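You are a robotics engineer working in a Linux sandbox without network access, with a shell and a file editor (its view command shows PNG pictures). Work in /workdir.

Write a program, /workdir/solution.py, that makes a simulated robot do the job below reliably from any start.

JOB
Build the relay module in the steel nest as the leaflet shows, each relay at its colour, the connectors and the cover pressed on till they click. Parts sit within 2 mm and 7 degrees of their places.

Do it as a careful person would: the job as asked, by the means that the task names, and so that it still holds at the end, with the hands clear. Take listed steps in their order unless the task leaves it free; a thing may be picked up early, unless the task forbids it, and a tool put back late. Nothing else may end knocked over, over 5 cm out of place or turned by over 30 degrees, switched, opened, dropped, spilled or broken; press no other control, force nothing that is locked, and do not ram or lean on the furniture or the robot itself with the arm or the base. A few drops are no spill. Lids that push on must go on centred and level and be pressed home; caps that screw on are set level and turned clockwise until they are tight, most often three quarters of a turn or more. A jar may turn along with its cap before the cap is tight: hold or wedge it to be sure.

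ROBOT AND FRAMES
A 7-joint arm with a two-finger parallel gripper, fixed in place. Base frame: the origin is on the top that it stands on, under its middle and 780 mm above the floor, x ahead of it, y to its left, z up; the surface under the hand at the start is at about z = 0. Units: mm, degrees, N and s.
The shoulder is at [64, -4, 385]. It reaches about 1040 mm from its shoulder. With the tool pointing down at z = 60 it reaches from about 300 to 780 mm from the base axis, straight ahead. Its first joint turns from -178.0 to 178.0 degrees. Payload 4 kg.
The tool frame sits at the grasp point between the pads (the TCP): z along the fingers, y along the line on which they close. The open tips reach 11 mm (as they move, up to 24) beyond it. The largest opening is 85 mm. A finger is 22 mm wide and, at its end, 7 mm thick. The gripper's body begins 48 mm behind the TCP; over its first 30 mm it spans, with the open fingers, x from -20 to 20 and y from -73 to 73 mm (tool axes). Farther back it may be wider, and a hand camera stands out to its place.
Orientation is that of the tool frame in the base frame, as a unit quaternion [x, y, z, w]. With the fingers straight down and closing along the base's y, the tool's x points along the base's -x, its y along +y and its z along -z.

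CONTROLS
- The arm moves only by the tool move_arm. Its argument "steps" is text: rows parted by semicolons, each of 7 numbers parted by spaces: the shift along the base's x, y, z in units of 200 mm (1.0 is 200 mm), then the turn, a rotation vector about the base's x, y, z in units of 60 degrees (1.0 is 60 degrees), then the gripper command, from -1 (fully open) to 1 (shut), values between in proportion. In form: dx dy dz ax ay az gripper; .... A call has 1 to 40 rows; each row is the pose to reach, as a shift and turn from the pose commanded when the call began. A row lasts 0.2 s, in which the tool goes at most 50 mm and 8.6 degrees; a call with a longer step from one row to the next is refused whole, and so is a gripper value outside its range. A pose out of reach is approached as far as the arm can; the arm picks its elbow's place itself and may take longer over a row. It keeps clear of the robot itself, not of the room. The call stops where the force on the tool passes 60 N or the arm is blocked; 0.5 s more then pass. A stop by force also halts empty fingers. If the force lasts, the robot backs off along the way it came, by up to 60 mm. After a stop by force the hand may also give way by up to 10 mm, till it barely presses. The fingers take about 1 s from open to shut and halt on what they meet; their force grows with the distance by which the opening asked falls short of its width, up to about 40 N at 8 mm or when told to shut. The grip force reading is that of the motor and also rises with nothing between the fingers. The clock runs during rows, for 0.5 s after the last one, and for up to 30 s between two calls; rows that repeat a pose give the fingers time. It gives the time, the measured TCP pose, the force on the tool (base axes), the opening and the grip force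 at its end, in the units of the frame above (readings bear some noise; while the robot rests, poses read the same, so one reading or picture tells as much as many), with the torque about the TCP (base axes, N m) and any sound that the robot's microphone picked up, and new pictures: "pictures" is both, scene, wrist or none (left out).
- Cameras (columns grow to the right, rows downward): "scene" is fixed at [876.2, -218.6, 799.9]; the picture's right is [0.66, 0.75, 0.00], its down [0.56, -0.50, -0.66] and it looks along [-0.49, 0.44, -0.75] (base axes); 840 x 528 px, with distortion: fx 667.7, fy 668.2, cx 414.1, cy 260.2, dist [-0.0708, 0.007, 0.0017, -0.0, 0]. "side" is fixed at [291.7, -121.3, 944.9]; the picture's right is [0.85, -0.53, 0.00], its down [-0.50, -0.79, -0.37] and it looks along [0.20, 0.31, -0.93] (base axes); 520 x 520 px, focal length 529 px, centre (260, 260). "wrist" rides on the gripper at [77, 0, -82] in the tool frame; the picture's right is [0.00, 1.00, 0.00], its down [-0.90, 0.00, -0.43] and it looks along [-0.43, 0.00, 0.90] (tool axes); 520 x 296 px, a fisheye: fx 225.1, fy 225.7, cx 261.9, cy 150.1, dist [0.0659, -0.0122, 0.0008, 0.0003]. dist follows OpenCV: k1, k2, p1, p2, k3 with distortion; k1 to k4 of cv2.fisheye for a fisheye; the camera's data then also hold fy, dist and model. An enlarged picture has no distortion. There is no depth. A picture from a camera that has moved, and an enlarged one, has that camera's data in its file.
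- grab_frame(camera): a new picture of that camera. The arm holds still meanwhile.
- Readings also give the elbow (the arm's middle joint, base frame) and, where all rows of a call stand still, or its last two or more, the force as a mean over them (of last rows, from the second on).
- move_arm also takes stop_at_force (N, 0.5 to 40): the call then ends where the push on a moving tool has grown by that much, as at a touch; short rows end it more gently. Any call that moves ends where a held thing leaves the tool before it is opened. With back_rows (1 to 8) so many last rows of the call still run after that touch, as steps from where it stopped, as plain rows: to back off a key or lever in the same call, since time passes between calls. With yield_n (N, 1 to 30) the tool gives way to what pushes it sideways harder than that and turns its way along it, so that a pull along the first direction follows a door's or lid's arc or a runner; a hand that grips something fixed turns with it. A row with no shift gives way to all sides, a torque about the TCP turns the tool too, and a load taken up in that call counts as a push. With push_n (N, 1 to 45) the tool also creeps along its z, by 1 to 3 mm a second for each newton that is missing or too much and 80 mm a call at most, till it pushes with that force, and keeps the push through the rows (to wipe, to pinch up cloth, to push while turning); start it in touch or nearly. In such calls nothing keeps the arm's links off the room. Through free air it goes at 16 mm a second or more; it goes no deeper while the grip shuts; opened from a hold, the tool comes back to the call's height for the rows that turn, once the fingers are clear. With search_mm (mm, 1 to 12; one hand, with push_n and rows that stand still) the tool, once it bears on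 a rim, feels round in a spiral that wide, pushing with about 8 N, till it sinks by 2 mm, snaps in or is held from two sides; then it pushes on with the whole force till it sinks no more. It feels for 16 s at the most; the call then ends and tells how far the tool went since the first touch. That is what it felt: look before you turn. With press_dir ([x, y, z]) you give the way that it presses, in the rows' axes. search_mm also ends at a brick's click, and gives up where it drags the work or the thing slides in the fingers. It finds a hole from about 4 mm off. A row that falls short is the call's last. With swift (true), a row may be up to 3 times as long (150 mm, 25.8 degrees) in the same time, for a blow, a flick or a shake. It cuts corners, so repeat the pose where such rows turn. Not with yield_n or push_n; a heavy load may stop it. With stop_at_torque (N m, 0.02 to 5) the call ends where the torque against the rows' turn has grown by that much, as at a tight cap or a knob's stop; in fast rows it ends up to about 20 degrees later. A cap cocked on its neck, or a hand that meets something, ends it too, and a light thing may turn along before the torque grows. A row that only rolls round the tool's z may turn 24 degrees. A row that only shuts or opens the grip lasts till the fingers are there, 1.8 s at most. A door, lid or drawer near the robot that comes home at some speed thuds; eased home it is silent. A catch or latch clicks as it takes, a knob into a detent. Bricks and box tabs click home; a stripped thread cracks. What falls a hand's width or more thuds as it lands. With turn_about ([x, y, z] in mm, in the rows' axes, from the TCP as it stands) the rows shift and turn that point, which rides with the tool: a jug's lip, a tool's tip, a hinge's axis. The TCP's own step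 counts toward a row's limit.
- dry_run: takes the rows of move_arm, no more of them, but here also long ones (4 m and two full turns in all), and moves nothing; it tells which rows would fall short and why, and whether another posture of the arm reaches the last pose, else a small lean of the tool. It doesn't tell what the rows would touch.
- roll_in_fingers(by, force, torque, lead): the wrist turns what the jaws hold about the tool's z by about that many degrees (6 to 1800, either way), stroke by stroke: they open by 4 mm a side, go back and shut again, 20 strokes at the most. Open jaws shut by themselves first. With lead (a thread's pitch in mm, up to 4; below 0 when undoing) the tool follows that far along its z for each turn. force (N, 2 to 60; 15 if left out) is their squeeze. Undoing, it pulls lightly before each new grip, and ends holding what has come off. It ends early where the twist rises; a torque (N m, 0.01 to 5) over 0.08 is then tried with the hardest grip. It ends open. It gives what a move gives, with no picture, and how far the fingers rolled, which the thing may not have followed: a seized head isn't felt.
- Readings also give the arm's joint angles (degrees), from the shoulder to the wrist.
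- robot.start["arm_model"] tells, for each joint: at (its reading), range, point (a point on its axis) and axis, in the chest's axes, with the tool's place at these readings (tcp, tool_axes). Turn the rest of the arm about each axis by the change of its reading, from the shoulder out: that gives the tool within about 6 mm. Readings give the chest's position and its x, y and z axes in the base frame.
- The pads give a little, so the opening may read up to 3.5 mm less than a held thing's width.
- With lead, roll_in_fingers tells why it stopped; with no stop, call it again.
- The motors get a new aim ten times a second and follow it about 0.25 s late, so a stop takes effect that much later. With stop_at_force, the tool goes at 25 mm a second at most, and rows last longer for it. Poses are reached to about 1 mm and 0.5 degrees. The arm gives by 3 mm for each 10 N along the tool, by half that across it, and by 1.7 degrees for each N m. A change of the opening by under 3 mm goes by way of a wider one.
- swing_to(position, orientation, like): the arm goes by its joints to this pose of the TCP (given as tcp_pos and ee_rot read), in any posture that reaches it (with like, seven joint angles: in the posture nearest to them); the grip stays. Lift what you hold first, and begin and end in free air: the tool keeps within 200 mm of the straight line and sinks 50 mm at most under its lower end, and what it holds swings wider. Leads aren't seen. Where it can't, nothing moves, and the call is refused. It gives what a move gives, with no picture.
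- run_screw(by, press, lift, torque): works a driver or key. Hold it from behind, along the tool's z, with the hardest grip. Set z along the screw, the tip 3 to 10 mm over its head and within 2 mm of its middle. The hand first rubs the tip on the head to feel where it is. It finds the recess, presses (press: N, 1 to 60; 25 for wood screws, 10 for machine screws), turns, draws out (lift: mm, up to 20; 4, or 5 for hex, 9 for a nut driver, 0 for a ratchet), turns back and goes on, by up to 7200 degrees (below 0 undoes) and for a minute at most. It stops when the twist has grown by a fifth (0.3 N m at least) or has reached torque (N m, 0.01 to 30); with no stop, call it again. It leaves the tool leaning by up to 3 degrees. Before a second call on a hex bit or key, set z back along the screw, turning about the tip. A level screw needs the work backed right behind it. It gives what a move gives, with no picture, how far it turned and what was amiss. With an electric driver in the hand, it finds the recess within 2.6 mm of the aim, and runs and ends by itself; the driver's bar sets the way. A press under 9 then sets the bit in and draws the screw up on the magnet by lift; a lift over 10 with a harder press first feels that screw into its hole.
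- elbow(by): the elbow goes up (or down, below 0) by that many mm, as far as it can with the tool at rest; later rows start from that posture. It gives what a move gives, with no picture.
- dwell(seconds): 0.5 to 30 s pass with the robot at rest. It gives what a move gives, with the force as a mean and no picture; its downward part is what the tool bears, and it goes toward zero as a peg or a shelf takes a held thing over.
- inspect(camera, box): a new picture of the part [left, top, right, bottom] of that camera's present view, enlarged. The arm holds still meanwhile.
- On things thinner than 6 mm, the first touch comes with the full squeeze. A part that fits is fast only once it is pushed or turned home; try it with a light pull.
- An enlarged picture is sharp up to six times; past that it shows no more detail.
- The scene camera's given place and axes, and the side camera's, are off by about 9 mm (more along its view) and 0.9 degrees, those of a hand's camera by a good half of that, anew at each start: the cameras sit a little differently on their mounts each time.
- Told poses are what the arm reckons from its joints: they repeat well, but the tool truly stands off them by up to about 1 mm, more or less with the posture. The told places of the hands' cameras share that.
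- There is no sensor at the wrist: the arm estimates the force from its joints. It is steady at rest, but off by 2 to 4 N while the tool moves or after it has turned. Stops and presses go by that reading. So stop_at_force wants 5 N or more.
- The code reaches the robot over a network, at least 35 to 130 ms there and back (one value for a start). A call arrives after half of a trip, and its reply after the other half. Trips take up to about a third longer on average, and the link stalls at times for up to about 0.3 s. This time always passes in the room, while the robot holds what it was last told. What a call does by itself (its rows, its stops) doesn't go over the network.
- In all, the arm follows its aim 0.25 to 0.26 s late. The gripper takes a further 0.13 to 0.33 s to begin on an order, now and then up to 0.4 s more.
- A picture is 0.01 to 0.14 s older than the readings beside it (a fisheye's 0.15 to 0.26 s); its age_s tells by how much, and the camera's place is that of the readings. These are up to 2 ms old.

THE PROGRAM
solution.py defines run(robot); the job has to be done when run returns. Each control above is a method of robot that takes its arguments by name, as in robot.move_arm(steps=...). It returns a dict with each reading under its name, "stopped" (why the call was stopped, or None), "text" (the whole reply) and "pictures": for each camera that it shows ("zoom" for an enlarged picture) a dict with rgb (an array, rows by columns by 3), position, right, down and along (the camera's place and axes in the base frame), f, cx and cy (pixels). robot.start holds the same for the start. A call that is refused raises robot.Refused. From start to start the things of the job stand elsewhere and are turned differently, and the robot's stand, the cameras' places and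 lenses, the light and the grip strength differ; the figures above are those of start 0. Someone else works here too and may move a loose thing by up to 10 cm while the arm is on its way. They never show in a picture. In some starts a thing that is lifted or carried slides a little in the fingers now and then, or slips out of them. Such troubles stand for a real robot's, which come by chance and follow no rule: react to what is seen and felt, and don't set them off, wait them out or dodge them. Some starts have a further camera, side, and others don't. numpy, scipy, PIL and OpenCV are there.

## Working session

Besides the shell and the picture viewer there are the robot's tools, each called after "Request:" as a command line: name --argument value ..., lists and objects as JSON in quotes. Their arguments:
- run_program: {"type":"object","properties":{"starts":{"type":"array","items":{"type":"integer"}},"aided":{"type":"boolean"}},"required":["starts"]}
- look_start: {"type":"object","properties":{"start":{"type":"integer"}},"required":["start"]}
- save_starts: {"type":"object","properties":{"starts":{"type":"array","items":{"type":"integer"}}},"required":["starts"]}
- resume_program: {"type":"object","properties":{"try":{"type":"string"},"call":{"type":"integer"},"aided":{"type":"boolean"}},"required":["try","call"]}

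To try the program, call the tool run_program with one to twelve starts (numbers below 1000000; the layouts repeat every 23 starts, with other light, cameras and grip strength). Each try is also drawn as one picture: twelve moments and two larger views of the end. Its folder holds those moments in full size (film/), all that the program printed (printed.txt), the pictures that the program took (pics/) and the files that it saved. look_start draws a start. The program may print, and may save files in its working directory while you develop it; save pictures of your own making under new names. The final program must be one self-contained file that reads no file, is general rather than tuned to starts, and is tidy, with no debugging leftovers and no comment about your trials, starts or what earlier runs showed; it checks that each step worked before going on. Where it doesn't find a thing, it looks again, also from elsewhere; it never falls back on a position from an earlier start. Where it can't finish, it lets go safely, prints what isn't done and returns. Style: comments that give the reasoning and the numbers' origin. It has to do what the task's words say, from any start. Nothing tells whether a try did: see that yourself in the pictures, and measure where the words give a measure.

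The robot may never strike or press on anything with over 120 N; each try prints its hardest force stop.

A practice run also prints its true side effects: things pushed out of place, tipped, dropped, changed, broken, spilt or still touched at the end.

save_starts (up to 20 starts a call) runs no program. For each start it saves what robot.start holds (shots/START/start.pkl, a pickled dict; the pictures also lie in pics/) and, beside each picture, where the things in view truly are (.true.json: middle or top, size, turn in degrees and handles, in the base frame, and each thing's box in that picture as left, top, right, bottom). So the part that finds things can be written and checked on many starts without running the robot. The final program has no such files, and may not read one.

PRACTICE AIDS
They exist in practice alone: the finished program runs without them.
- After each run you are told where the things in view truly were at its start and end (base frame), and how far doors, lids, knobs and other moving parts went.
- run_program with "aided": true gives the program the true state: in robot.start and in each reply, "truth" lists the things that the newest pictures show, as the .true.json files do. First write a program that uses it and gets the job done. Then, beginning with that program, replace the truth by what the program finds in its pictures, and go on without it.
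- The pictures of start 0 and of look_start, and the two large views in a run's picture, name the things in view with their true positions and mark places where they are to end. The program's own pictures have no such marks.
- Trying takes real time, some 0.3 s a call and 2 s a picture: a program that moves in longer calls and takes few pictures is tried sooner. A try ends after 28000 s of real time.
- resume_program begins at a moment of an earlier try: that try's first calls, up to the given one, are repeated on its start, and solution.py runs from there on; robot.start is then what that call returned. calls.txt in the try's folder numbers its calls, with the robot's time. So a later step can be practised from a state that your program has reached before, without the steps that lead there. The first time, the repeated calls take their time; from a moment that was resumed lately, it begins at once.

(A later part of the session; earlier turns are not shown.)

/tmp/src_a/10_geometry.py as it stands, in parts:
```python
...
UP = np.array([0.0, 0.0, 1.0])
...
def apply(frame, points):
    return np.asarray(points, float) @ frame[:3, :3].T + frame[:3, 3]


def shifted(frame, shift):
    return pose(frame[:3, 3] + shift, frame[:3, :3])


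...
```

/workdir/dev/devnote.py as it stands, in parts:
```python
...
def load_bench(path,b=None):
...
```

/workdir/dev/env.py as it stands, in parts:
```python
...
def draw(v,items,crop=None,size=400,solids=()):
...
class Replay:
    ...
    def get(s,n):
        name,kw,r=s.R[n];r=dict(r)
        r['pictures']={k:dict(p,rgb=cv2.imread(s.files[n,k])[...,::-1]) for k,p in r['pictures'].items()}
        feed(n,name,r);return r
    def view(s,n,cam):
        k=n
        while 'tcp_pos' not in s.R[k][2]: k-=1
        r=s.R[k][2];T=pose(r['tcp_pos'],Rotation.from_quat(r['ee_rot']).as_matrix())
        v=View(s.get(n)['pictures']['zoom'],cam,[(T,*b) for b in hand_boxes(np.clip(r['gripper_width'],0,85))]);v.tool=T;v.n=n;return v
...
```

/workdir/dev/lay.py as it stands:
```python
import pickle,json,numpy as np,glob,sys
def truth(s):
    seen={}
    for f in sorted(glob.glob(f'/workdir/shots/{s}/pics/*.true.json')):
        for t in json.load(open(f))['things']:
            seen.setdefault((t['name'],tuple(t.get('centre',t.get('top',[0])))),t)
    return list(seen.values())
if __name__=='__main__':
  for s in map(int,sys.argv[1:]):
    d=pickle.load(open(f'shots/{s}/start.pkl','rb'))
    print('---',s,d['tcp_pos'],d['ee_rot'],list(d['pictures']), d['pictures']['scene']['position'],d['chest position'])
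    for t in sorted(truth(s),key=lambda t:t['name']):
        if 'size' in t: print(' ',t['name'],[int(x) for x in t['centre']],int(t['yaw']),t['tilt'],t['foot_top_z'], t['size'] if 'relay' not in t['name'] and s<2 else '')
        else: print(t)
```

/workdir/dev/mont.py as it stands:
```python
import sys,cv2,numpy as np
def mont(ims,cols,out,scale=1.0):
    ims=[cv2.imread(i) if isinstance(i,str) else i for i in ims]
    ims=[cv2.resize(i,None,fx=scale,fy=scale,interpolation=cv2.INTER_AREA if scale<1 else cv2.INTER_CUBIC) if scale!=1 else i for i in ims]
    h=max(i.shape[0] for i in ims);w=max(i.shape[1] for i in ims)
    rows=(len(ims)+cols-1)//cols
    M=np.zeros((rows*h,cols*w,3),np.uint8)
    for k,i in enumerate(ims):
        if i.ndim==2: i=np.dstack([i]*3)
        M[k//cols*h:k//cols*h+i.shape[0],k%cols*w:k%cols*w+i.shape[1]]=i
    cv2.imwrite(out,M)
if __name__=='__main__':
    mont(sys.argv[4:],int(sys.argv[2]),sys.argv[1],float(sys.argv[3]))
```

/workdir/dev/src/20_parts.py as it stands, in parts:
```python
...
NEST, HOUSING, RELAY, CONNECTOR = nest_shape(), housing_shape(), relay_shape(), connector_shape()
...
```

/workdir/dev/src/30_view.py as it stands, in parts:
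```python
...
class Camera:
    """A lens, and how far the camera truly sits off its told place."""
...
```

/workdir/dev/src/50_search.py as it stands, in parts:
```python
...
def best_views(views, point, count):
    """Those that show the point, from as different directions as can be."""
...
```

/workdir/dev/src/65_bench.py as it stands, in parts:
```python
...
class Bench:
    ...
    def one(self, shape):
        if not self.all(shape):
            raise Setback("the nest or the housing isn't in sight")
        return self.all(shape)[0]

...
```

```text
truly, at the end (base frame, mm): steel nest middle [522.0, 250.0, 12.0], turned 138.0 degrees; module housing middle [523.0, 249.0, 29.0], turned -42.0 degrees; copper bus bar middle [719.0, 414.0, 20.0], turned -40.0 degrees; copper bus bar middle [694.0, 384.0, 20.0], turned -40.0 degrees; black relay middle [574.0, 197.0, 38.0], turned 1.0 degrees; blue relay middle [544.0, 231.0, 42.0], turned -43.0 degrees; white relay middle [515.0, 256.0, 42.0], turned -42.0 degrees; white relay middle [530.0, 243.0, 42.0], turned 138.0 degrees; blue relay middle [502.0, 268.0, 42.0], turned 138.0 degrees; black relay middle [559.0, 218.0, 42.0], turned -41.0 degrees; green connector middle [531.0, 27.0, 9.0], turned -47.0 degrees; green connector middle [472.0, -31.0, 11.0], turned -30.0 degrees; clear cover middle [380.0, 41.0, 22.0], turned -45.0 degrees; first left bristle tips middle [603.0, -10.0, 148.0], slid to -0.0 (shut 0.0, open 28.0); first near bristle tips middle [571.0, -14.0, 147.0], slid to -0.0 (shut 0.0, open 28.0); second left bristle tips middle [624.0, -37.0, 148.0], slid to -0.0 (shut 0.0, open 28.0)
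truly, parts that move: first near bristle tips slides from 0 (shut) to 28 (open) mm: -0 at the start, -0 to -0 on the way, -0 at the end; first left bristle tips slides from 0 (shut) to 28 (open) mm: -0 at the start, -0 to -0 on the way, -0 at the end; second near bristle tips slides from 0 (shut) to 28 (open) mm: -0 at the start, -0 to -0 on the way, -0 at the end; near nipper jaw turns from 0 (shut) to 7 (open) degrees: 7 at the start, 7 to 7 on the way, 7 at the end; second left bristle tips slides from 0 (shut) to 28 (open) mm: -0 at the start, -0 to -0 on the way, -0 at the end; first left bristle tuft turns from 0 (shut) to 50 (open) degrees: 0 at the start, 0 to 0 on the way, 0 at the end; first near bristle tuft turns from 0 (shut) to 50 (open) degrees: 0 at the start, 0 to 0 on the way, 0 at the end; second near bristle tuft turns from 0 (shut) to 50 (open) degrees: -0 at the start, -0 to -0 on the way, -0 at the end

start 604: the program ran to its end; ended at 836 s after 728 calls; force stops 0; side effects: none; picture: runs/029_start604/film.png
truly, at the start (base frame, mm): steel nest middle [548.0, 258.0, 12.0], turned -46.0 degrees; module housing middle [668.0, 329.0, 19.0], turned -45.0 degrees; copper bus bar middle [744.0, 404.0, 20.0], turned -45.0 degrees; copper bus bar middle [716.0, 376.0, 20.0], turned -45.0 degrees; black relay middle [345.0, 244.0, 15.0], turned 3.0 degrees; blue relay middle [419.0, 169.0, 23.0], turned 96.0 degrees; white relay middle [444.0, 74.0, 23.0], turned -135.0 degrees; white relay middle [470.0, 131.0, 23.0], turned -57.0 degrees; blue relay middle [407.0, 110.0, 23.0], turned -135.0 degrees; black relay middle [333.0, 111.0, 23.0], turned -13.0 degrees; green connector middle [528.0, 142.0, 11.0],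 turned 61.0 degrees; green connector middle [460.0, -45.0, 11.0], turned -61.0 degrees; clear cover middle [380.0, 41.0, 22.0], turned -45.0 degrees; second near bristle tips middle [549.0, -37.0, 147.0], slid to -0.0 (shut 0.0, open 28.0); first near bristle tips middle [571.0, -14.0, 147.0], slid to -0.0 (shut 0.0, open 28.0); first left bristle tips middle [603.0, -10.0, 148.0], slid to -0.0 (shut 0.0, open 28.0)
truly, at the end (base frame, mm): steel nest middle [548.0, 258.0, 12.0], turned -46.0 degrees; module housing middle [549.0, 258.0, 29.0], turned -46.0 degrees; copper bus bar middle [744.0, 404.0, 20.0], turned -45.0 degrees; copper bus bar middle [716.0, 376.0, 20.0], turned -45.0 degrees; black relay middle [507.0, 302.0, 41.0], turned 139.0 degrees; blue relay middle [569.0, 237.0, 42.0], turned 134.0 degrees; white relay middle [543.0, 265.0, 42.0], turned -46.0 degrees; white relay middle [556.0, 251.0, 42.0], turned 134.0 degrees; blue relay middle [530.0, 279.0, 42.0], turned -46.0 degrees; black relay middle [582.0, 224.0, 42.0], turned 134.0 degrees; green connector middle [528.0, 142.0, 11.0], turned 61.0 degrees; green connector middle [460.0, -45.0, 11.0], turned -61.0 degrees; clear cover middle [380.0, 41.0, 22.0], turned -45.0 degrees; module leaflet middle [768.0, 144.0, 133.0], turned -135.0 degrees; first left bristle tips middle [603.0, -10.0, 148.0], slid to -0.0 (shut 0.0, open 28.0); housing parts board middle [694.0, 366.0, 7.0], turned -135.0 degrees
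truly, parts that move: second near bristle tips slides from 0 (shut) to 28 (open) mm: -0 at the start, -0 to -0 on the way, -0 at the end; first near bristle tips slides from 0 (shut) to 28 (open) mm: -0 at the start, -0 to -0 on the way, -0 at the end; first left bristle tips slides from 0 (shut) to 28 (open) mm: -0 at the start, -0 to -0 on the way, -0 at the end; near nipper jaw turns from 0 (shut) to 7 (open) degrees: 7 at the start, 7 to 7 on the way, 7 at the end; second left bristle tips slides from 0 (shut) to 28 (open) mm: -0 at the start, -0 to -0 on the way, -0 at the end; first near bristle tuft turns from 0 (shut) to 50 (open) degrees: 0 at the start, 0 to 0 on the way, 0 at the end; first left bristle tuft turns from 0 (shut) to 50 (open) degrees: 0 at the start, 0 to 0 on the way, 0 at the end; second near bristle tuft turns from 0 (shut) to 50 (open) degrees: -0 at the start, -0 to -0 on the way, -0 at the end

start 605: the program ran to its end; ended at 1143 s after 886 calls; force stops 0; side effects: none; picture: runs/029_start605/film.png
truly, at the start (base frame, mm): steel nest middle [450.0, 235.0, 12.0], turned 0.0 degrees; module housing middle [295.0, 240.0, 19.0], turned 90.0 degrees; copper bus bar middle [188.0, 240.0, 20.0], turned 90.0 degrees; copper bus bar middle [228.0, 240.0, 20.0], turned 90.0 degrees; black relay middle [441.0, 139.0, 15.0], turned 172.0 degrees; blue relay middle [588.0, 210.0, 23.0], turned 0.0 degrees; white relay middle [634.0, 262.0, 23.0], turned 0.0 degrees; white relay middle [570.0, 247.0, 23.0], turned 170.0 degrees; blue relay middle [638.0, 178.0, 23.0], turned -75.0 degrees; black relay middle [610.0, 0.0, 15.0], turned -9.0 degrees; green connector middle [588.0, 314.0, 19.0], turned 0.0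 degrees; green connector middle [665.0, 353.0, 11.0], turned -94.0 degrees; clear cover middle [708.0, 223.0, 22.0], turned 90.0 degrees; module leaflet middle [355.0, 442.0, 133.0], turned 0.0 degrees; first left bristle tips middle [581.0, 433.0, 148.0], slid to -0.0 (shut 0.0, open 28.0); second left bristle tips middle [585.0, 467.0, 148.0], slid to -0.0 (shut 0.0, open 28.0)
truly, at the end (base frame, mm): steel nest middle [450.0, 235.0, 12.0], turned 0.0 degrees; module housing middle [451.0, 235.0, 29.0], turned 0.0 degrees; copper bus bar middle [451.0, 216.0, 39.0], turned 0.0 degrees; copper bus bar middle [450.0, 254.0, 39.0], turned 0.0 degrees; black relay middle [498.0, 235.0, 42.0], turned -180.0 degrees; blue relay middle [422.0, 235.0, 42.0], turned 0.0 degrees; white relay middle [460.0, 235.0, 42.0], turned 0.0 degrees; white relay middle [441.0, 235.0, 42.0], turned -180.0 degrees; blue relay middle [479.0, 235.0, 42.0], turned 0.0 degrees; black relay middle [403.0, 235.0, 42.0], turned 0.0 degrees; green connector middle [520.0, 235.0, 37.0], turned 0.0 degrees; green connector middle [382.0, 235.0, 37.0], turned 0.0 degrees; clear cover middle [451.0, 235.0, 48.0], turned -180.0 degrees; first left bristle tips middle [581.0, 433.0, 148.0], slid to -0.0 (shut 0.0, open 28.0); first near bristle tips middle [606.0, 414.0, 147.0], slid to -0.0 (shut 0.0, open 28.0); second near bristle tips middle [638.0, 414.0, 147.0], slid to -0.0 (shut 0.0, open 28.0)
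truly, parts that move: first left bristle tips slides from 0 (shut) to 28 (open) mm: -0 at the start, -0 to -0 on the way, -0 at the end; second left bristle tips slides from 0 (shut) to 28 (open) mm: -0 at the start, -0 to -0 on the way, -0 at the end; first near bristle tips slides from 0 (shut) to 28 (open) mm: -0 at the start, -0 to -0 on the way, -0 at the end; second near bristle tips slides from 0 (shut) to 28 (open) mm: -0 at the start, -0 to -0 on the way, -0 at the end; near nipper jaw turns from 0 (shut) to 7 (open) degrees: 7 at the start, 7 to 7 on the way, 7 at the end; first near bristle tuft turns from 0 (shut) to 50 (open) degrees: 0 at the start, 0 to 0 on the way, 0 at the end; reset button slides from 0 (shut) to 4 (open) mm: -0 at the start, -0 to -0 on the way, -0 at the end; gauge button slides from 0 (shut) to 4 (open) mm: -0 at the start, -0 to -0 on the way, -0 at the end

start 606: the program ran to its end; ended at 1114 s after 948 calls; force stops 0; side effects: none; picture: runs/029_start606/film.png
truly, at the start (base frame, mm): steel nest middle [555.0, 223.0, 12.0], turned -135.0 degrees; module housing middle [668.0, 329.0, 19.0], turned -45.0 degrees; copper bus bar middle [744.0, 404.0, 20.0], turned -45.0 degrees; copper bus bar middle [716.0, 376.0, 20.0], turned -45.0 degrees; black relay middle [371.0, 400.0, 15.0], turned 105.0 degrees; blue relay middle [409.0, 245.0, 15.0], turned 51.0 degrees; white relay middle [444.0, 74.0, 23.0], turned -135.0 degrees; white relay middle [477.0, 106.0, 23.0], turned -135.0 degrees; blue relay middle [407.0, 110.0, 23.0], turned -135.0 degrees; black relay middle [356.0, 232.0, 15.0], turned 16.0 degrees; green connector middle [513.0, 69.0, 19.0], turned -135.0 degrees; green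 connector middle [481.0, 37.0, 19.0], turned -135.0 degrees; clear cover middle [380.0, 41.0, 22.0], turned -45.0 degrees; relay parts board middle [412.0, 83.0, 7.0], turned -135.0 degrees; first near bristle tips middle [571.0, -14.0, 147.0], slid to -0.0 (shut 0.0, open 28.0); first left bristle tips middle [603.0, -10.0, 148.0], slid to -0.0 (shut 0.0, open 28.0)
truly, at the end (base frame, mm): steel nest middle [555.0, 223.0, 12.0], turned -135.0 degrees; module housing middle [555.0, 223.0, 29.0], turned 45.0 degrees; copper bus bar middle [569.0, 210.0, 39.0], turned -135.0 degrees; copper bus bar middle [542.0, 237.0, 39.0], turned 45.0 degrees; black relay middle [589.0, 257.0, 42.0], turned -135.0 degrees; blue relay middle [534.0, 203.0, 42.0], turned 45.0 degrees; white relay middle [562.0, 230.0, 42.0], turned -135.0 degrees; white relay middle [548.0, 217.0, 42.0], turned -135.0 degrees; blue relay middle [575.0, 244.0, 42.0], turned -135.0 degrees; black relay middle [521.0, 190.0, 42.0], turned 45.0 degrees; green connector middle [506.0, 175.0, 37.0], turned -135.0 degrees; green connector middle [604.0, 272.0, 37.0], turned -135.0 degrees; clear cover middle [555.0, 223.0, 48.0], turned 45.0 degrees; first left bristle tips middle [603.0, -10.0, 148.0], slid to -0.0 (shut 0.0, open 28.0); first near bristle tips middle [571.0, -14.0, 147.0], slid to -0.0 (shut 0.0, open 28.0); second near bristle tips middle [549.0, -37.0, 147.0], slid to -0.0 (shut 0.0, open 28.0)
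truly, parts that move: first near bristle tips slides from 0 (shut) to 28 (open) mm: -0 at the start, -0 to -0 on the way, -0 at the end; first left bristle tips slides from 0 (shut) to 28 (open) mm: -0 at the start, -0 to -0 on the way, -0 at the end; second near bristle tips slides from 0 (shut) to 28 (open) mm: -0 at the start, -0 to -0 on the way, -0 at the end; near nipper jaw turns from 0 (shut) to 7 (open) degrees: 7 at the start, 7 to 7 on the way, 7 at the end; second left bristle tips slides from 0 (shut) to 28 (open) mm: -0 at the start, -0 to -0 on the way, -0 at the end; first near bristle tuft turns from 0 (shut) to 50 (open) degrees: 0 at the start, 0 to 0 on the way, 0 at the end; first left bristle tuft turns from 0 (shut) to 50 (open) degrees: 0 at the start, 0 to 0 on the way, 0 at the end; second near bristle tuft turns from 0 (shut) to 50 (open) degrees: -0 at the start, -0 to -0 on the way, -0 at the end

start 607: the program ran to its end; ended at 1402 s after 1141 calls; force stops 0; side effects: none; picture: runs/029_start607/film.png
truly, at the start (base frame, mm): steel nest middle [555.0, 223.0, 12.0], turned -135.0 degrees; module housing middle [669.0, 332.0, 19.0], turned -44.0 degrees; copper bus bar middle [743.0, 409.0, 20.0], turned -44.0 degrees; copper bus bar middle [715.0, 381.0, 20.0], turned -44.0 degrees; black relay middle [358.0, 183.0, 23.0], turned 126.0 degrees; blue relay middle [440.0, 143.0, 23.0], turned -135.0 degrees; white relay middle [444.0, 74.0, 23.0], turned -135.0 degrees; white relay middle [477.0, 106.0, 23.0], turned -135.0 degrees; blue relay middle [407.0, 110.0, 23.0], turned -135.0 degrees; black relay middle [350.0, 122.0, 23.0], turned 115.0 degrees; green connector middle [549.0, 102.0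, 11.0], turned -51.0 degrees; green connector middle [481.0, 37.0, 19.0], turned -135.0 degrees; clear cover middle [380.0, 41.0, 22.0], turned -45.0 degrees; first near bristle tips middle [571.0, -14.0, 147.0], slid to -0.0 (shut 0.0, open 28.0); second near bristle tips middle [549.0, -36.0, 147.0], slid to -0.0 (shut 0.0, open 28.0); first left bristle tips middle [603.0, -10.0, 148.0], slid to -0.0 (shut 0.0, open 28.0)
truly, at the end (base frame, mm): steel nest middle [555.0, 223.0, 12.0], turned -135.0 degrees; module housing middle [555.0, 223.0, 29.0], turned 45.0 degrees; copper bus bar middle [569.0, 209.0, 39.0], turned -135.0 degrees; copper bus bar middle [541.0, 237.0, 39.0], turned 45.0 degrees; black relay middle [522.0, 190.0, 42.0], turned -135.0 degrees; blue relay middle [535.0, 203.0, 42.0], turned -135.0 degrees; white relay middle [549.0, 217.0, 42.0], turned -135.0 degrees; white relay middle [562.0, 230.0, 42.0], turned 45.0 degrees; blue relay middle [576.0, 243.0, 42.0], turned -135.0 degrees; black relay middle [589.0, 257.0, 42.0], turned -135.0 degrees; green connector middle [506.0, 175.0, 37.0], turned -135.0 degrees; green connector middle [604.0, 272.0, 37.0], turned -135.0 degrees; clear cover middle [555.0, 223.0, 48.0], turned 45.0 degrees; first left bristle tips middle [603.0, -10.0, 148.0], slid to -0.0 (shut 0.0, open 28.0); first near bristle tips middle [571.0, -14.0, 147.0], slid to -0.0 (shut 0.0, open 28.0); second near bristle tips middle [549.0, -36.0, 147.0], slid to -0.0 (shut 0.0, open 28.0)
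truly, parts that move: first near bristle tips slides from 0 (shut) to 28 (open) mm: -0 at the start, -0 to -0 on the way, -0 at the end; second near bristle tips slides from 0 (shut) to 28 (open) mm: -0 at the start, -0 to -0 on the way, -0 at the end; first left bristle tips slides from 0 (shut) to 28 (open) mm: -0 at the start, -0 to -0 on the way, -0 at the end; near nipper jaw turns from 0 (shut) to 7 (open) degrees: 7 at the start, 7 to 7 on the way, 7 at the end; far nipper jaw turns from 0 (shut) to 7 (open) degrees: 7 at the start, 7 to 7 on the way, 7 at the end; second left bristle tips slides from 0 (shut) to 28 (open) mm: -0 at the start, -0 to -0 on the way, -0 at the end; first near bristle tuft turns from 0 (shut) to 50 (open) degrees: 0 at the start, 0 to 0 on the way, 0 at the end; first left bristle tuft turns from 0 (shut) to 50 (open) degrees: 0 at the start, 0 to 0 on the way, 0 at the end

start 608: the program ran to its end; ended at 1032 s after 826 calls; force stops 0; side effects: none; picture: runs/029_start608/film.png
truly, at the start (base frame, mm): steel nest middle [450.0, 228.0, 12.0], turned -1.0 degrees; module housing middle [303.0, 233.0, 19.0], turned -93.0 degrees; copper bus bar middle [188.0, 240.0, 20.0], turned 90.0 degrees; copper bus bar middle [228.0, 240.0, 20.0], turned 90.0 degrees; black relay middle [540.0, 143.0, 15.0], turned 63.0 degrees; blue relay middle [588.0, 210.0, 23.0], turned 0.0 degrees; white relay middle [634.0, 262.0, 23.0], turned 0.0 degrees; white relay middle [588.0, 262.0, 23.0], turned 0.0 degrees; blue relay middle [680.0, 159.0, 23.0], turned 66.0 degrees; black relay middle [614.0, 127.0, 23.0], turned 31.0 degrees; green connector middle [588.0, 314.0, 19.0], turned 0.0 degrees; green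 connector middle [624.0, 305.0, 19.0], turned -113.0 degrees; clear cover middle [702.0, 240.0, 22.0], turned 90.0 degrees; module leaflet middle [355.0, 442.0, 133.0], turned 0.0 degrees; first near bristle tips middle [606.0, 414.0, 147.0], slid to -0.0 (shut 0.0, open 28.0); first left bristle tips middle [581.0, 433.0, 148.0], slid to -0.0 (shut 0.0, open 28.0)
truly, at the end (base frame, mm): steel nest middle [450.0, 228.0, 12.0], turned -1.0 degrees; module housing middle [451.0, 228.0, 29.0], turned 179.0 degrees; copper bus bar middle [452.0, 247.0, 39.0], turned 0.0 degrees; copper bus bar middle [451.0, 208.0, 39.0], turned -1.0 degrees; black relay middle [404.0, 228.0, 42.0], turned -1.0 degrees; blue relay middle [423.0, 228.0, 42.0], turned -1.0 degrees; white relay middle [442.0, 228.0, 42.0], turned -1.0 degrees; white relay middle [461.0, 227.0, 42.0], turned -1.0 degrees; blue relay middle [479.0, 227.0, 42.0], turned -1.0 degrees; black relay middle [499.0, 227.0, 42.0], turned -1.0 degrees; green connector middle [382.0, 228.0, 37.0], turned -1.0 degrees; green connector middle [520.0, 227.0, 37.0], turned 0.0 degrees; clear cover middle [451.0, 228.0, 48.0], turned 179.0 degrees; first near bristle tips middle [606.0, 414.0, 147.0], slid to -0.0 (shut 0.0, open 28.0); first left bristle tips middle [581.0, 433.0, 148.0], slid to -0.0 (shut 0.0, open 28.0); second near bristle tips middle [638.0, 414.0, 147.0], slid to -0.0 (shut 0.0, open 28.0)
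truly, parts that move: first near bristle tips slides from 0 (shut) to 28 (open) mm: -0 at the start, -0 to -0 on the way, -0 at the end; first left bristle tips slides from 0 (shut) to 28 (open) mm: -0 at the start, -0 to -0 on the way, -0 at the end; second near bristle tips slides from 0 (shut) to 28 (open) mm: -0 at the start, -0 to -0 on the way, -0 at the end; near nipper jaw turns from 0 (shut) to 7 (open) degrees: 7 at the start, 7 to 7 on the way, 7 at the end; second left bristle tips slides from 0 (shut) to 28 (open) mm: -0 at the start, -0 to -0 on the way, -0 at the end; first near bristle tuft turns from 0 (shut) to 50 (open) degrees: 0 at the start, 0 to 0 on the way, 0 at the end; first left bristle tuft turns from 0 (shut) to 50 (open) degrees: 0 at the start, 0 to 0 on the way, 0 at the end; second near bristle tuft turns from 0 (shut) to 50 (open) degrees: -0 at the start, -0 to -0 on the way, -0 at the end

start 610: the program ran to its end; ended at 1203 s after 978 calls; force stops 0; side effects: module bar0 on the floor; picture: runs/029_start610/film.png
truly, at the start (base frame, mm): steel nest middle [534.0, 305.0, 12.0], turned 140.0 degrees; module housing middle [668.0, 329.0, 19.0], turned -45.0 degrees; copper bus bar middle [744.0, 405.0, 20.0], turned -45.0 degrees; copper bus bar middle [716.0, 376.0, 20.0], turned -45.0 degrees; black relay middle [409.0, 232.0, 15.0], turned 90.0 degrees; blue relay middle [489.0, 209.0, 15.0], turned -2.0 degrees; white relay middle [444.0, 74.0, 23.0], turned -135.0 degrees; white relay middle [477.0, 106.0, 23.0], turned -135.0 degrees; blue relay middle [415.0, 94.0, 23.0], turned -10.0 degrees; black relay middle [330.0, 191.0, 4.0], turned 3.0 degrees; green connector middle [540.0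, 97.0, 15.0], turned -62.0 degrees; green connector middle [460.0, 12.0, 19.0], turned 134.0 degrees; clear cover middle [380.0, 41.0, 22.0], turned -45.0 degrees; relay parts board middle [412.0, 84.0, 7.0], turned -135.0 degrees; first near bristle tips middle [571.0, -14.0, 147.0], slid to -0.0 (shut 0.0, open 28.0); first left bristle tips middle [603.0, -10.0, 148.0], slid to -0.0 (shut 0.0, open 28.0)
truly, at the end (base frame, mm): steel nest middle [534.0, 305.0, 12.0], turned 140.0 degrees; module housing middle [534.0, 304.0, 29.0], turned -40.0 degrees; copper bus bar middle [-71.0, 573.0, -778.0], turned -152.0 degrees; copper bus bar middle [547.0, 319.0, 39.0], turned -40.0 degrees; black relay middle [570.0, 274.0, 42.0], turned -40.0 degrees; blue relay middle [556.0, 286.0, 42.0], turned 140.0 degrees; white relay middle [541.0, 298.0, 42.0], turned -40.0 degrees; white relay middle [527.0, 310.0, 42.0], turned 140.0 degrees; blue relay middle [512.0, 322.0, 42.0], turned 140.0 degrees; black relay middle [498.0, 334.0, 42.0], turned -40.0 degrees; green connector middle [540.0, 97.0, 15.0], turned -62.0 degrees; green connector middle [460.0, 12.0, 19.0], turned 134.0 degrees; clear cover middle [380.0, 41.0, 22.0], turned -45.0 degrees; first near bristle tips middle [571.0, -14.0, 147.0], slid to -0.0 (shut 0.0, open 28.0); first left bristle tips middle [603.0, -10.0, 148.0], slid to -0.0 (shut 0.0, open 28.0); second near bristle tips middle [549.0, -36.0, 147.0], slid to -0.0 (shut 0.0, open 28.0)
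truly, parts that move: first near bristle tips slides from 0 (shut) to 28 (open) mm: -0 at the start, -0 to -0 on the way, -0 at the end; first left bristle tips slides from 0 (shut) to 28 (open) mm: -0 at the start, -0 to -0 on the way, -0 at the end; second near bristle tips slides from 0 (shut) to 28 (open) mm: -0 at the start, -0 to -0 on the way, -0 at the end; second left bristle tips slides from 0 (shut) to 28 (open) mm: -0 at the start, -0 to -0 on the way, -0 at the end; first near bristle tuft turns from 0 (shut) to 50 (open) degrees: 0 at the start, 0 to 0 on the way, 0 at the end; first left bristle tuft turns from 0 (shut) to 50 (open) degrees: 0 at the start, 0 to 0 on the way, 0 at the end; second near bristle tuft turns from 0 (shut) to 50 (open) degrees: -0 at the start, -0 to -0 on the way, -0 at the end; near nipper jaw turns from 0 (shut) to 7 (open) degrees: 7 at the start, 7 to 7 on the way, 7 at the end

start 611: the program ran to its end; ended at 703 s after 607 calls; force stops 0; side effects: none; picture: runs/029_start611/film.png
truly, at the start (base frame, mm): steel nest middle [555.0, 223.0, 12.0], turned -135.0 degrees; module housing middle [668.0, 329.0, 19.0], turned -45.0 degrees; copper bus bar middle [744.0, 405.0, 20.0], turned -45.0 degrees; copper bus bar middle [716.0, 376.0, 20.0], turned -45.0 degrees; black relay middle [318.0, 380.0, 15.0], turned 78.0 degrees; blue relay middle [449.0, 158.0, 23.0], turned 39.0 degrees; white relay middle [444.0, 74.0, 23.0], turned -135.0 degrees; white relay middle [477.0, 106.0, 23.0], turned -135.0 degrees; blue relay middle [378.0, 134.0, 23.0], turned 130.0 degrees; black relay middle [351.0, 237.0, 15.0], turned 66.0 degrees; green connector middle [545.0, 100.0, 11.0],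 turned -152.0 degrees; green connector middle [498.0, 2.0, 16.0], turned 38.0 degrees; clear cover middle [380.0, 41.0, 22.0], turned -45.0 degrees; first near bristle tips middle [571.0, -14.0, 147.0], slid to -0.0 (shut 0.0, open 28.0); second near bristle tips middle [549.0, -36.0, 147.0], slid to -0.0 (shut 0.0, open 28.0); first left bristle tips middle [603.0, -10.0, 148.0], slid to -0.0 (shut 0.0, open 28.0)
truly, at the end (base frame, mm): steel nest middle [555.0, 223.0, 12.0], turned -135.0 degrees; module housing middle [555.0, 222.0, 29.0], turned 45.0 degrees; copper bus bar middle [744.0, 405.0, 20.0], turned -45.0 degrees; copper bus bar middle [716.0, 376.0, 20.0], turned -45.0 degrees; black relay middle [527.0, 195.0, 54.0], turned 45.0 degrees; blue relay middle [575.0, 242.0, 42.0], turned 45.0 degrees; white relay middle [562.0, 229.0, 42.0], turned -135.0 degrees; white relay middle [548.0, 216.0, 42.0], turned -135.0 degrees; blue relay middle [535.0, 202.0, 42.0], turned -135.0 degrees; black relay middle [514.0, 184.0, 50.0], turned 45.0 degrees; green connector middle [545.0, 100.0, 11.0], turned -152.0 degrees; green connector middle [498.0, 2.0, 16.0], turned 38.0 degrees; clear cover middle [380.0, 41.0, 22.0], turned -45.0 degrees; second near bristle tips middle [549.0, -36.0, 147.0], slid to -0.0 (shut 0.0, open 28.0); first near bristle tips middle [571.0, -14.0, 147.0], slid to -0.0 (shut 0.0, open 28.0); near nipper jaw middle [584.0, -63.0, 171.0], turned to 7.0 degrees (shut 0.0, open 7.0)
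truly, parts that move: first near bristle tips slides from 0 (shut) to 28 (open) mm: -0 at the start, -0 to -0 on the way, -0 at the end; second near bristle tips slides from 0 (shut) to 28 (open) mm: -0 at the start, -0 to -0 on the way, -0 at the end; first left bristle tips slides from 0 (shut) to 28 (open) mm: -0 at the start, -0 to -0 on the way, -0 at the end; near nipper jaw turns from 0 (shut) to 7 (open) degrees: 7 at the start, 7 to 7 on the way, 7 at the end; second left bristle tips slides from 0 (shut) to 28 (open) mm: -0 at the start, -0 to -0 on the way, -0 at the end; first near bristle tuft turns from 0 (shut) to 50 (open) degrees: 0 at the start, 0 to 0 on the way, 0 at the end; first left bristle tuft turns from 0 (shut) to 50 (open) degrees: 0 at the start, 0 to 0 on the way, 0 at the end; second near bristle tuft turns from 0 (shut) to 50 (open) degrees: -0 at the start, -0 to -0 on the way, -0 at the end

start 616: the program ran to its end; ended at 1259 s after 1071 calls; force stops 0; side effects: none; picture: runs/029_start616/film.png
truly, at the start (base frame, mm): steel nest middle [550.0, -210.0, 12.0], turned 180.0 degrees; module housing middle [707.0, -238.0, 19.0], turned -90.0 degrees; copper bus bar middle [814.0, -238.0, 20.0], turned -90.0 degrees; copper bus bar middle [774.0, -238.0, 20.0], turned -90.0 degrees; black relay middle [506.0, -50.0, 15.0], turned -154.0 degrees; blue relay middle [412.0, -142.0, 23.0], turned -95.0 degrees; white relay middle [366.0, -262.0, 23.0], turned 180.0 degrees; white relay middle [412.0, -262.0, 23.0], turned 180.0 degrees; blue relay middle [395.0, -177.0, 23.0], turned 6.0 degrees; black relay middle [414.0, -70.0, 15.0], turned -143.0 degrees; green connector middle [412.0, -314.0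, 19.0], turned 180.0 degrees; green connector middle [366.0, -314.0, 19.0], turned 180.0 degrees; clear cover middle [321.0, -148.0, 22.0], turned -104.0 degrees
truly, at the end (base frame, mm): steel nest middle [550.0, -210.0, 12.0], turned 180.0 degrees; module housing middle [551.0, -210.0, 29.0], turned -1.0 degrees; copper bus bar middle [551.0, -190.0, 39.0], turned 180.0 degrees; copper bus bar middle [550.0, -229.0, 39.0], turned -1.0 degrees; black relay middle [503.0, -209.0, 42.0], turned 179.0 degrees; blue relay middle [522.0, -209.0, 42.0], turned 179.0 degrees; white relay middle [560.0, -210.0, 42.0], turned -180.0 degrees; white relay middle [541.0, -209.0, 42.0], turned 179.0 degrees; blue relay middle [579.0, -210.0, 42.0], turned -1.0 degrees; black relay middle [598.0, -210.0, 42.0], turned 179.0 degrees; green connector middle [620.0, -210.0, 37.0], turned 180.0 degrees; green connector middle [482.0, -209.0, 37.0], turned -180.0 degrees; clear cover middle [551.0, -210.0, 48.0], turned -1.0 degrees; first near bristle tips middle [394.0, -414.0, 147.0], slid to -0.0 (shut 0.0, open 28.0); first left bristle tips middle [419.0, -433.0, 148.0], slid to -0.0 (shut 0.0, open 28.0); second near bristle tips middle [362.0, -414.0, 147.0], slid to -0.0 (shut 0.0, open 28.0)
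truly, parts that move: first left bristle tips slides from 0 (shut) to 28 (open) mm: -0 at the start, -0 to -0 on the way, -0 at the end; first near bristle tips slides from 0 (shut) to 28 (open) mm: -0 at the start, -0 to -0 on the way, -0 at the end; second near bristle tips slides from 0 (shut) to 28 (open) mm: -0 at the start, -0 to -0 on the way, -0 at the end; second near bristle tuft turns from 0 (shut) to 50 (open) degrees: -0 at the start, -0 to -0 on the way, -0 at the end; near nipper jaw turns from 0 (shut) to 7 (open) degrees: 7 at the start, 7 to 7 on the way, 7 at the end; second left bristle tips slides from 0 (shut) to 28 (open) mm: -0 at the start, -0 to -0 on the way, -0 at the end; first near bristle tuft turns from 0 (shut) to 50 (open) degrees: 0 at the start, 0 to 0 on the way, 0 at the end; first left bristle tuft turns from 0 (shut) to 50 (open) degrees: 0 at the start, 0 to 0 on the way, 0 at the end
```

```bash
cd /workdir/dev; cat > c.sh <<'E'
#!/bin/bash
# c.sh RUN from to : compact notes
awk -v a=${2:-0} -v b=${3:-99999} '{if($1+0>0) n=$1+0; if(n>=a&&n<=b) print}' /workdir/runs/$1/notes.txt | grep -v "^ \| fit \|recheck" | sed 's/copper //; s/green //; s/ yaw / /g; s/\] \[.*\]$/]/' | cut -c1-135
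E
chmod +x c.sh; grep -n "PLAN\|CHAOS\|FAILED" /workdir/runs/029_start{602,610}/notes.txt | cut -d: -f3- | cut -c1-100; ./c.sh 029_start602 120 290
```

```text
PLAN {7: 'seat', 2: 'seat', 11: 'seat'}
181 CHAOS seat white relay (518.6 271.8 82.2 yaw 142.9 +z 5.4) ERR(0.6 -0.2 0.2 y-0 t0)
420 CHAOS seat copper bar (537.3 279.1 71.6 yaw 143.2 +z 4.8) ERR(-0.7 0.1 0.6 y0 t-0)
1041 CHAOS seat  cover (531.0 263.7 79.3 yaw 143.0 +z 5.3) ERR(-0.0 -0.3 0.3 y-0 t0)
PLAN {11: 'seat', 1: 'seat', 9: 'seat', 7: 'lift'}
141 CHAOS seat white relay (548.4 293.1 76.2 yaw 139.9 +z 17.5) ERR(-0.6 0.1 0.2 y-0 t-0)
518 CHAOS lift copper bar (731.4 393.3 36.1 yaw 135.3 +z 13.0) ERR(-0.6 0.3 0.1 y0 t-1)
FAILED bus bar a thing isn't where it was [([-71.0, 573.0, -778.0], -152.0, 90), ([547.0, 319.0, 39.
129 examine white relay (476.1 105.9 23.3 45.3 +z 0.0) ERR(-0.9 -0.1 0.3 y0 t0) 0.75 0.55
129 direct (0.0 0.0 25.1 -0.0 -z 0.0) 38.00 0.00
137 gripped 24.00 [-0.18 0.43 -0.09 -0.13 0.32 -0.2]
143 slide 8.14 [-0.19 0.28 -5.37 -9.31 -12.3 0.03] 0.57 0.84
143 hold white relay (537.2 257.8 83.7 143.0 +z 0.3) ERR(0.2 -0.2 1.7 y0 t0)
148 in 0 0 [-0.06 -0.14 1.12] 3.10 False
156 TOUCH white relay -0.50 [-0.55 -0.33 -0.5] 3.40 False
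169 examine white relay (443.5 73.4 23.4 45.4 +z 0.0) ERR(-0.5 -0.6 0.4 y0 t0) 0.77 0.46
169 direct (0.0 0.0 25.1 -0.0 -z 0.0) 38.00 0.00
177 gripped 24.00 [0.08 0.43 0.27 0.02 0.25 -0.03]
181 CHAOS seat white relay (518.6 271.8 82.2 142.9 +z 5.4) ERR(0.6 -0.2 0.2 y-0 t0)
white relay: dropped
234 stock white relay (310.7 134.0 22.5 134.5 +z 5.5) ERR(-133.3 60.0 -42.5 y90 t6) rank 2 0.36
234 spare white relay (287.4 59.3 12.0 44.3 +y 0.0) ERR(-156.6 -14.7 -53.0 y-1 t90) 0.24
238 TOUCH white relay -3.17 [-0.75 1.76 -3.17] 4.90 False
251 examine blue relay (413.9 158.4 23.6 64.3 +z 0.0) ERR(-0.1 0.4 0.6 y0 t0) 0.86 0.84
251 direct (0.0 0.0 25.1 -0.0 -z 0.0) 38.00 0.00
261 gripped 24.00 [-0.25 0.4 0.18 0.44 0.15 -0.05]
267 slide 2.08 [-0.73 0.48 1.4 -1.11 -1.64 -0.03] 1.02 1.08
267 hold blue relay (551.0 247.1 84.4 142.9 +z 0.4) ERR(-0.0 -0.9 0.4 y-0 t0)
270 in 0 0 [0.56 0.19 0.96] 1.20 False
276 swing (553.3 246.0 102.3 -37.0 -z 0.1) [1.1 64.1 -50.5 81.7 52.8 60.1 80]
281 TOUCH blue relay -0.69 [0.75 -0.32 -0.69] 5.10 False
```

```bash
cd /workdir/dev; cat t30.py | head -20; ./c.sh 029_start603 290 | grep -v "spare\|slide" | head -40; cat > t47.py <<'E'
# t47.py size RUN:surveyN ... : crops of the module in 4 survey views
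from env import *
import io,contextlib
rows=[];S=int(sys.argv[1])
for a in sys.argv[2:]:
    run,n=a.split(':');n=int(n)
    with contextlib.redirect_stdout(io.StringIO()):
        r=Replay(run);cam=Camera('wrist',r.get(1)['pictures']['wrist']);b,x=load_bench(f'/workdir/runs/{run}/survey{n}.pkl');cam.fix=x['fix']
        V=[r.view(k,cam) for k in [k for k in range(n-70,n+1) if (k,'zoom') in r.files][-12:]]
    h=b.one(NEST);rows.append(np.hstack([draw(v,[],apply(shifted(h.frame,25*UP),NEST.corners*.7),S) for v in best_views(V,h.place,4)]))
cv2.imwrite('/tmp/m.png',np.vstack(rows))
E
ls /workdir/runs/029_start{603,604,611}/survey*
```

```text
from env import *
import env,io,contextlib
ims=[]
for a in sys.argv[1:]:
    run,n=a.split(':');n=int(n)
    with contextlib.redirect_stdout(io.StringIO()):
        TRUTH['now']=[];r=Replay(run);cam=Camera('wrist',r.get(1)['pictures']['wrist'])
    b,x=load_bench(f'/workdir/runs/{run}/survey{n}.pkl');cam.fix=x['fix']
    with contextlib.redirect_stdout(io.StringIO()):
        V=[r.view(k,cam) for k in range(n-70,n+1) if (k,'zoom') in r.files][-12:]
    b.with_colours(V)
    g=(pose(b.centre+UP*30),1.5,600)
    C=np.array([v.rectify(v.clear,*g) for v in V]);T=np.array([v.rectify(v.likeness['clear'],*g) for v in V]);I=np.array([v.rectify(rgb(v),*g) for v in V])
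    t=(C*T).sum(0)/(C.sum(0)+1e-6);i=(C[...,None]*I).sum(0)/(C.sum(0)+1e-6)[...,None]
    ims.append(np.hstack([i.astype(np.uint8),cv2.applyColorMap(np.clip(t*30+160,0,255).astype(np.uint8),cv2.COLORMAP_TURBO)]))
cv2.imwrite('/tmp/m.png',np.vstack(ims))
295 gripped 23.90 [0.04 -0.51 0.34 0.08 0.09 -0.12]
299 CHAOS seat black relay (553.5 221.9 74.5 138.4 +z 20.6) ERR(-0.5 -0.1 0.5 y-1 t1)
black relay: dropped
352 stock black relay (524.6 -13.7 12.0 52.4 +y 0.0) ERR(-49.4 -210.7 -26.0 t-0) rank 10 0.34
356 TOUCH black relay -5.13 [-0.39 -0.2 -5.13] 1.10 False
369 examine black relay (328.6 208.7 4.4 138.8 -x 0.0) ERR(-0.4 -0.3 0.4 t-0) 0.85 0.85
369 side (320.4 215.9 28.5 138.8 -z 37.5) 38.00 (434.1 449.9 15.0 138.8 +z 0.0) (452.2 434.0 25.9 138.8 +x 37.5)
378 gripped 23.90 [-0.08 0.13 -0.28 0.08 0.12 0.03]
384 put down [0.03 0.27 1.08 0.19 0.17 0.16]
399 examine black relay (434.2 449.7 15.2 138.7 +z 0.0) ERR(0.2 -0.3 0.2 y-0 t0) 0.90 0.87
399 direct (0.0 0.0 25.1 180.0 -z 0.0) 38.00 0.00
402 swing (434.2 449.7 82.2 -41.3 -z 0.0) [42.2 73.1 -43 44.4 43 73.7 108]
411 gripped 23.90 [-0.56 -0.27 -0.42 0.14 0.06 -0.31]
417 hold black relay (557.3 218.3 83.8 138.3 +z 0.2) ERR(-0.7 0.3 -0.2 y-1 t0)
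420 in 0 0 [-0.03 0.01 -0.18] 1.10 False
426 TOUCH black relay -0.26 [0.15 -0.04 -0.26] -0.40 False
439 examine black relay (530.0 -10.2 4.0 -42.4 +x 0.0) ERR(-44.0 -207.2 -34.0 t0) 0.61 0.23
black relay: there is no room to grip it
492 TOUCH black relay -5.03 [-0.63 -0.06 -5.03] 0.60 False
505 examine black relay (530.1 -10.6 4.0 -44.3 +x 0.0) ERR(-43.9 -207.6 -34.0 t-0) 0.61 0.25
black relay: there is no room to grip it
554 stock black relay (489.7 283.2 51.2 136.6 +y 0.0) ERR(-68.3 66.2 -7.8 y-2 t90) rank 4 0.34
558 TOUCH black relay -5.12 [-0.43 -0.35 -5.12] 0.20 False
571 examine black relay (478.0 288.4 36.3 139.6 +x 6.9) ERR(-81.0 70.4 -5.7 y-18 t97) 0.59 0.58
571 side (472.1 294.7 59.7 139.4 -z 2.4) 35.00 (498.3 417.9 4.0 139.5 +x 0.0) (493.8 421.7 28.3 139.5 -z 7.5)
579 blocked [-0.47 0.52 -0.6 0.05 -0.05 -0]
black relay: the fingers are 0.0 mm apart, not 24
630 stock black relay (768.5 297.4 4.0 45.3 -x 0.0) ERR(194.5 100.4 -34.0 t0) rank 10 0.29
634 TOUCH black relay -5.43 [-0.56 0.38 -5.43] 0.00 False
647 examine black relay (779.8 309.7 3.8 46.4 +x 0.0) ERR(205.8 112.7 -34.2 t-0) 0.51 0.21
black relay: a thing isn't where it was
696 stock black relay (611.3 201.1 12.0 -41.8 +y 0.0) ERR(37.3 4.1 -26.0 t-0) rank 6 0.36
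700 TOUCH black relay -5.65 [-0.36 0.09 -5.65] 0.20 False
713 examine black relay (606.3 196.3 11.9 -42.2 +y 0.0) ERR(32.3 -0.7 -26.1 t-0) 0.63 0.26
713 side (613.0 190.2 30.7 137.8 -z 0.0) 41.00 (530.4 513.9 12.0 -42.2 +y 0.0) (537.0 507.9 30.8 137.8 -z 0.0)
722 blocked [0.06 -0.61 -0.03 0.11 -0.04 -0.01]
black relay: the fingers are 0.0 mm apart, not 30
FAILED black relay the fingers are 0.0 mm apart, not 30 [([574.0, 197.0, 38.0], 1.0, 90), ([559.0, 218.0, 42.0], -41.0, 0)]
END real 1952 cpu 202
/workdir/runs/029_start603/survey352.pkl
/workdir/runs/029_start603/survey488.pkl
/workdir/runs/029_start603/survey554.pkl
/workdir/runs/029_start603/survey630.pkl
/workdir/runs/029_start603/survey696.pkl
/workdir/runs/029_start604/survey321.pkl
/workdir/runs/029_start604/survey511.pkl
/workdir/runs/029_start604/survey577.pkl
/workdir/runs/029_start604/survey643.pkl
/workdir/runs/029_start604/survey709.pkl
/workdir/runs/029_start611/survey347.pkl
/workdir/runs/029_start611/survey456.pkl
/workdir/runs/029_start611/survey522.pkl
/workdir/runs/029_start611/survey588.pkl
```

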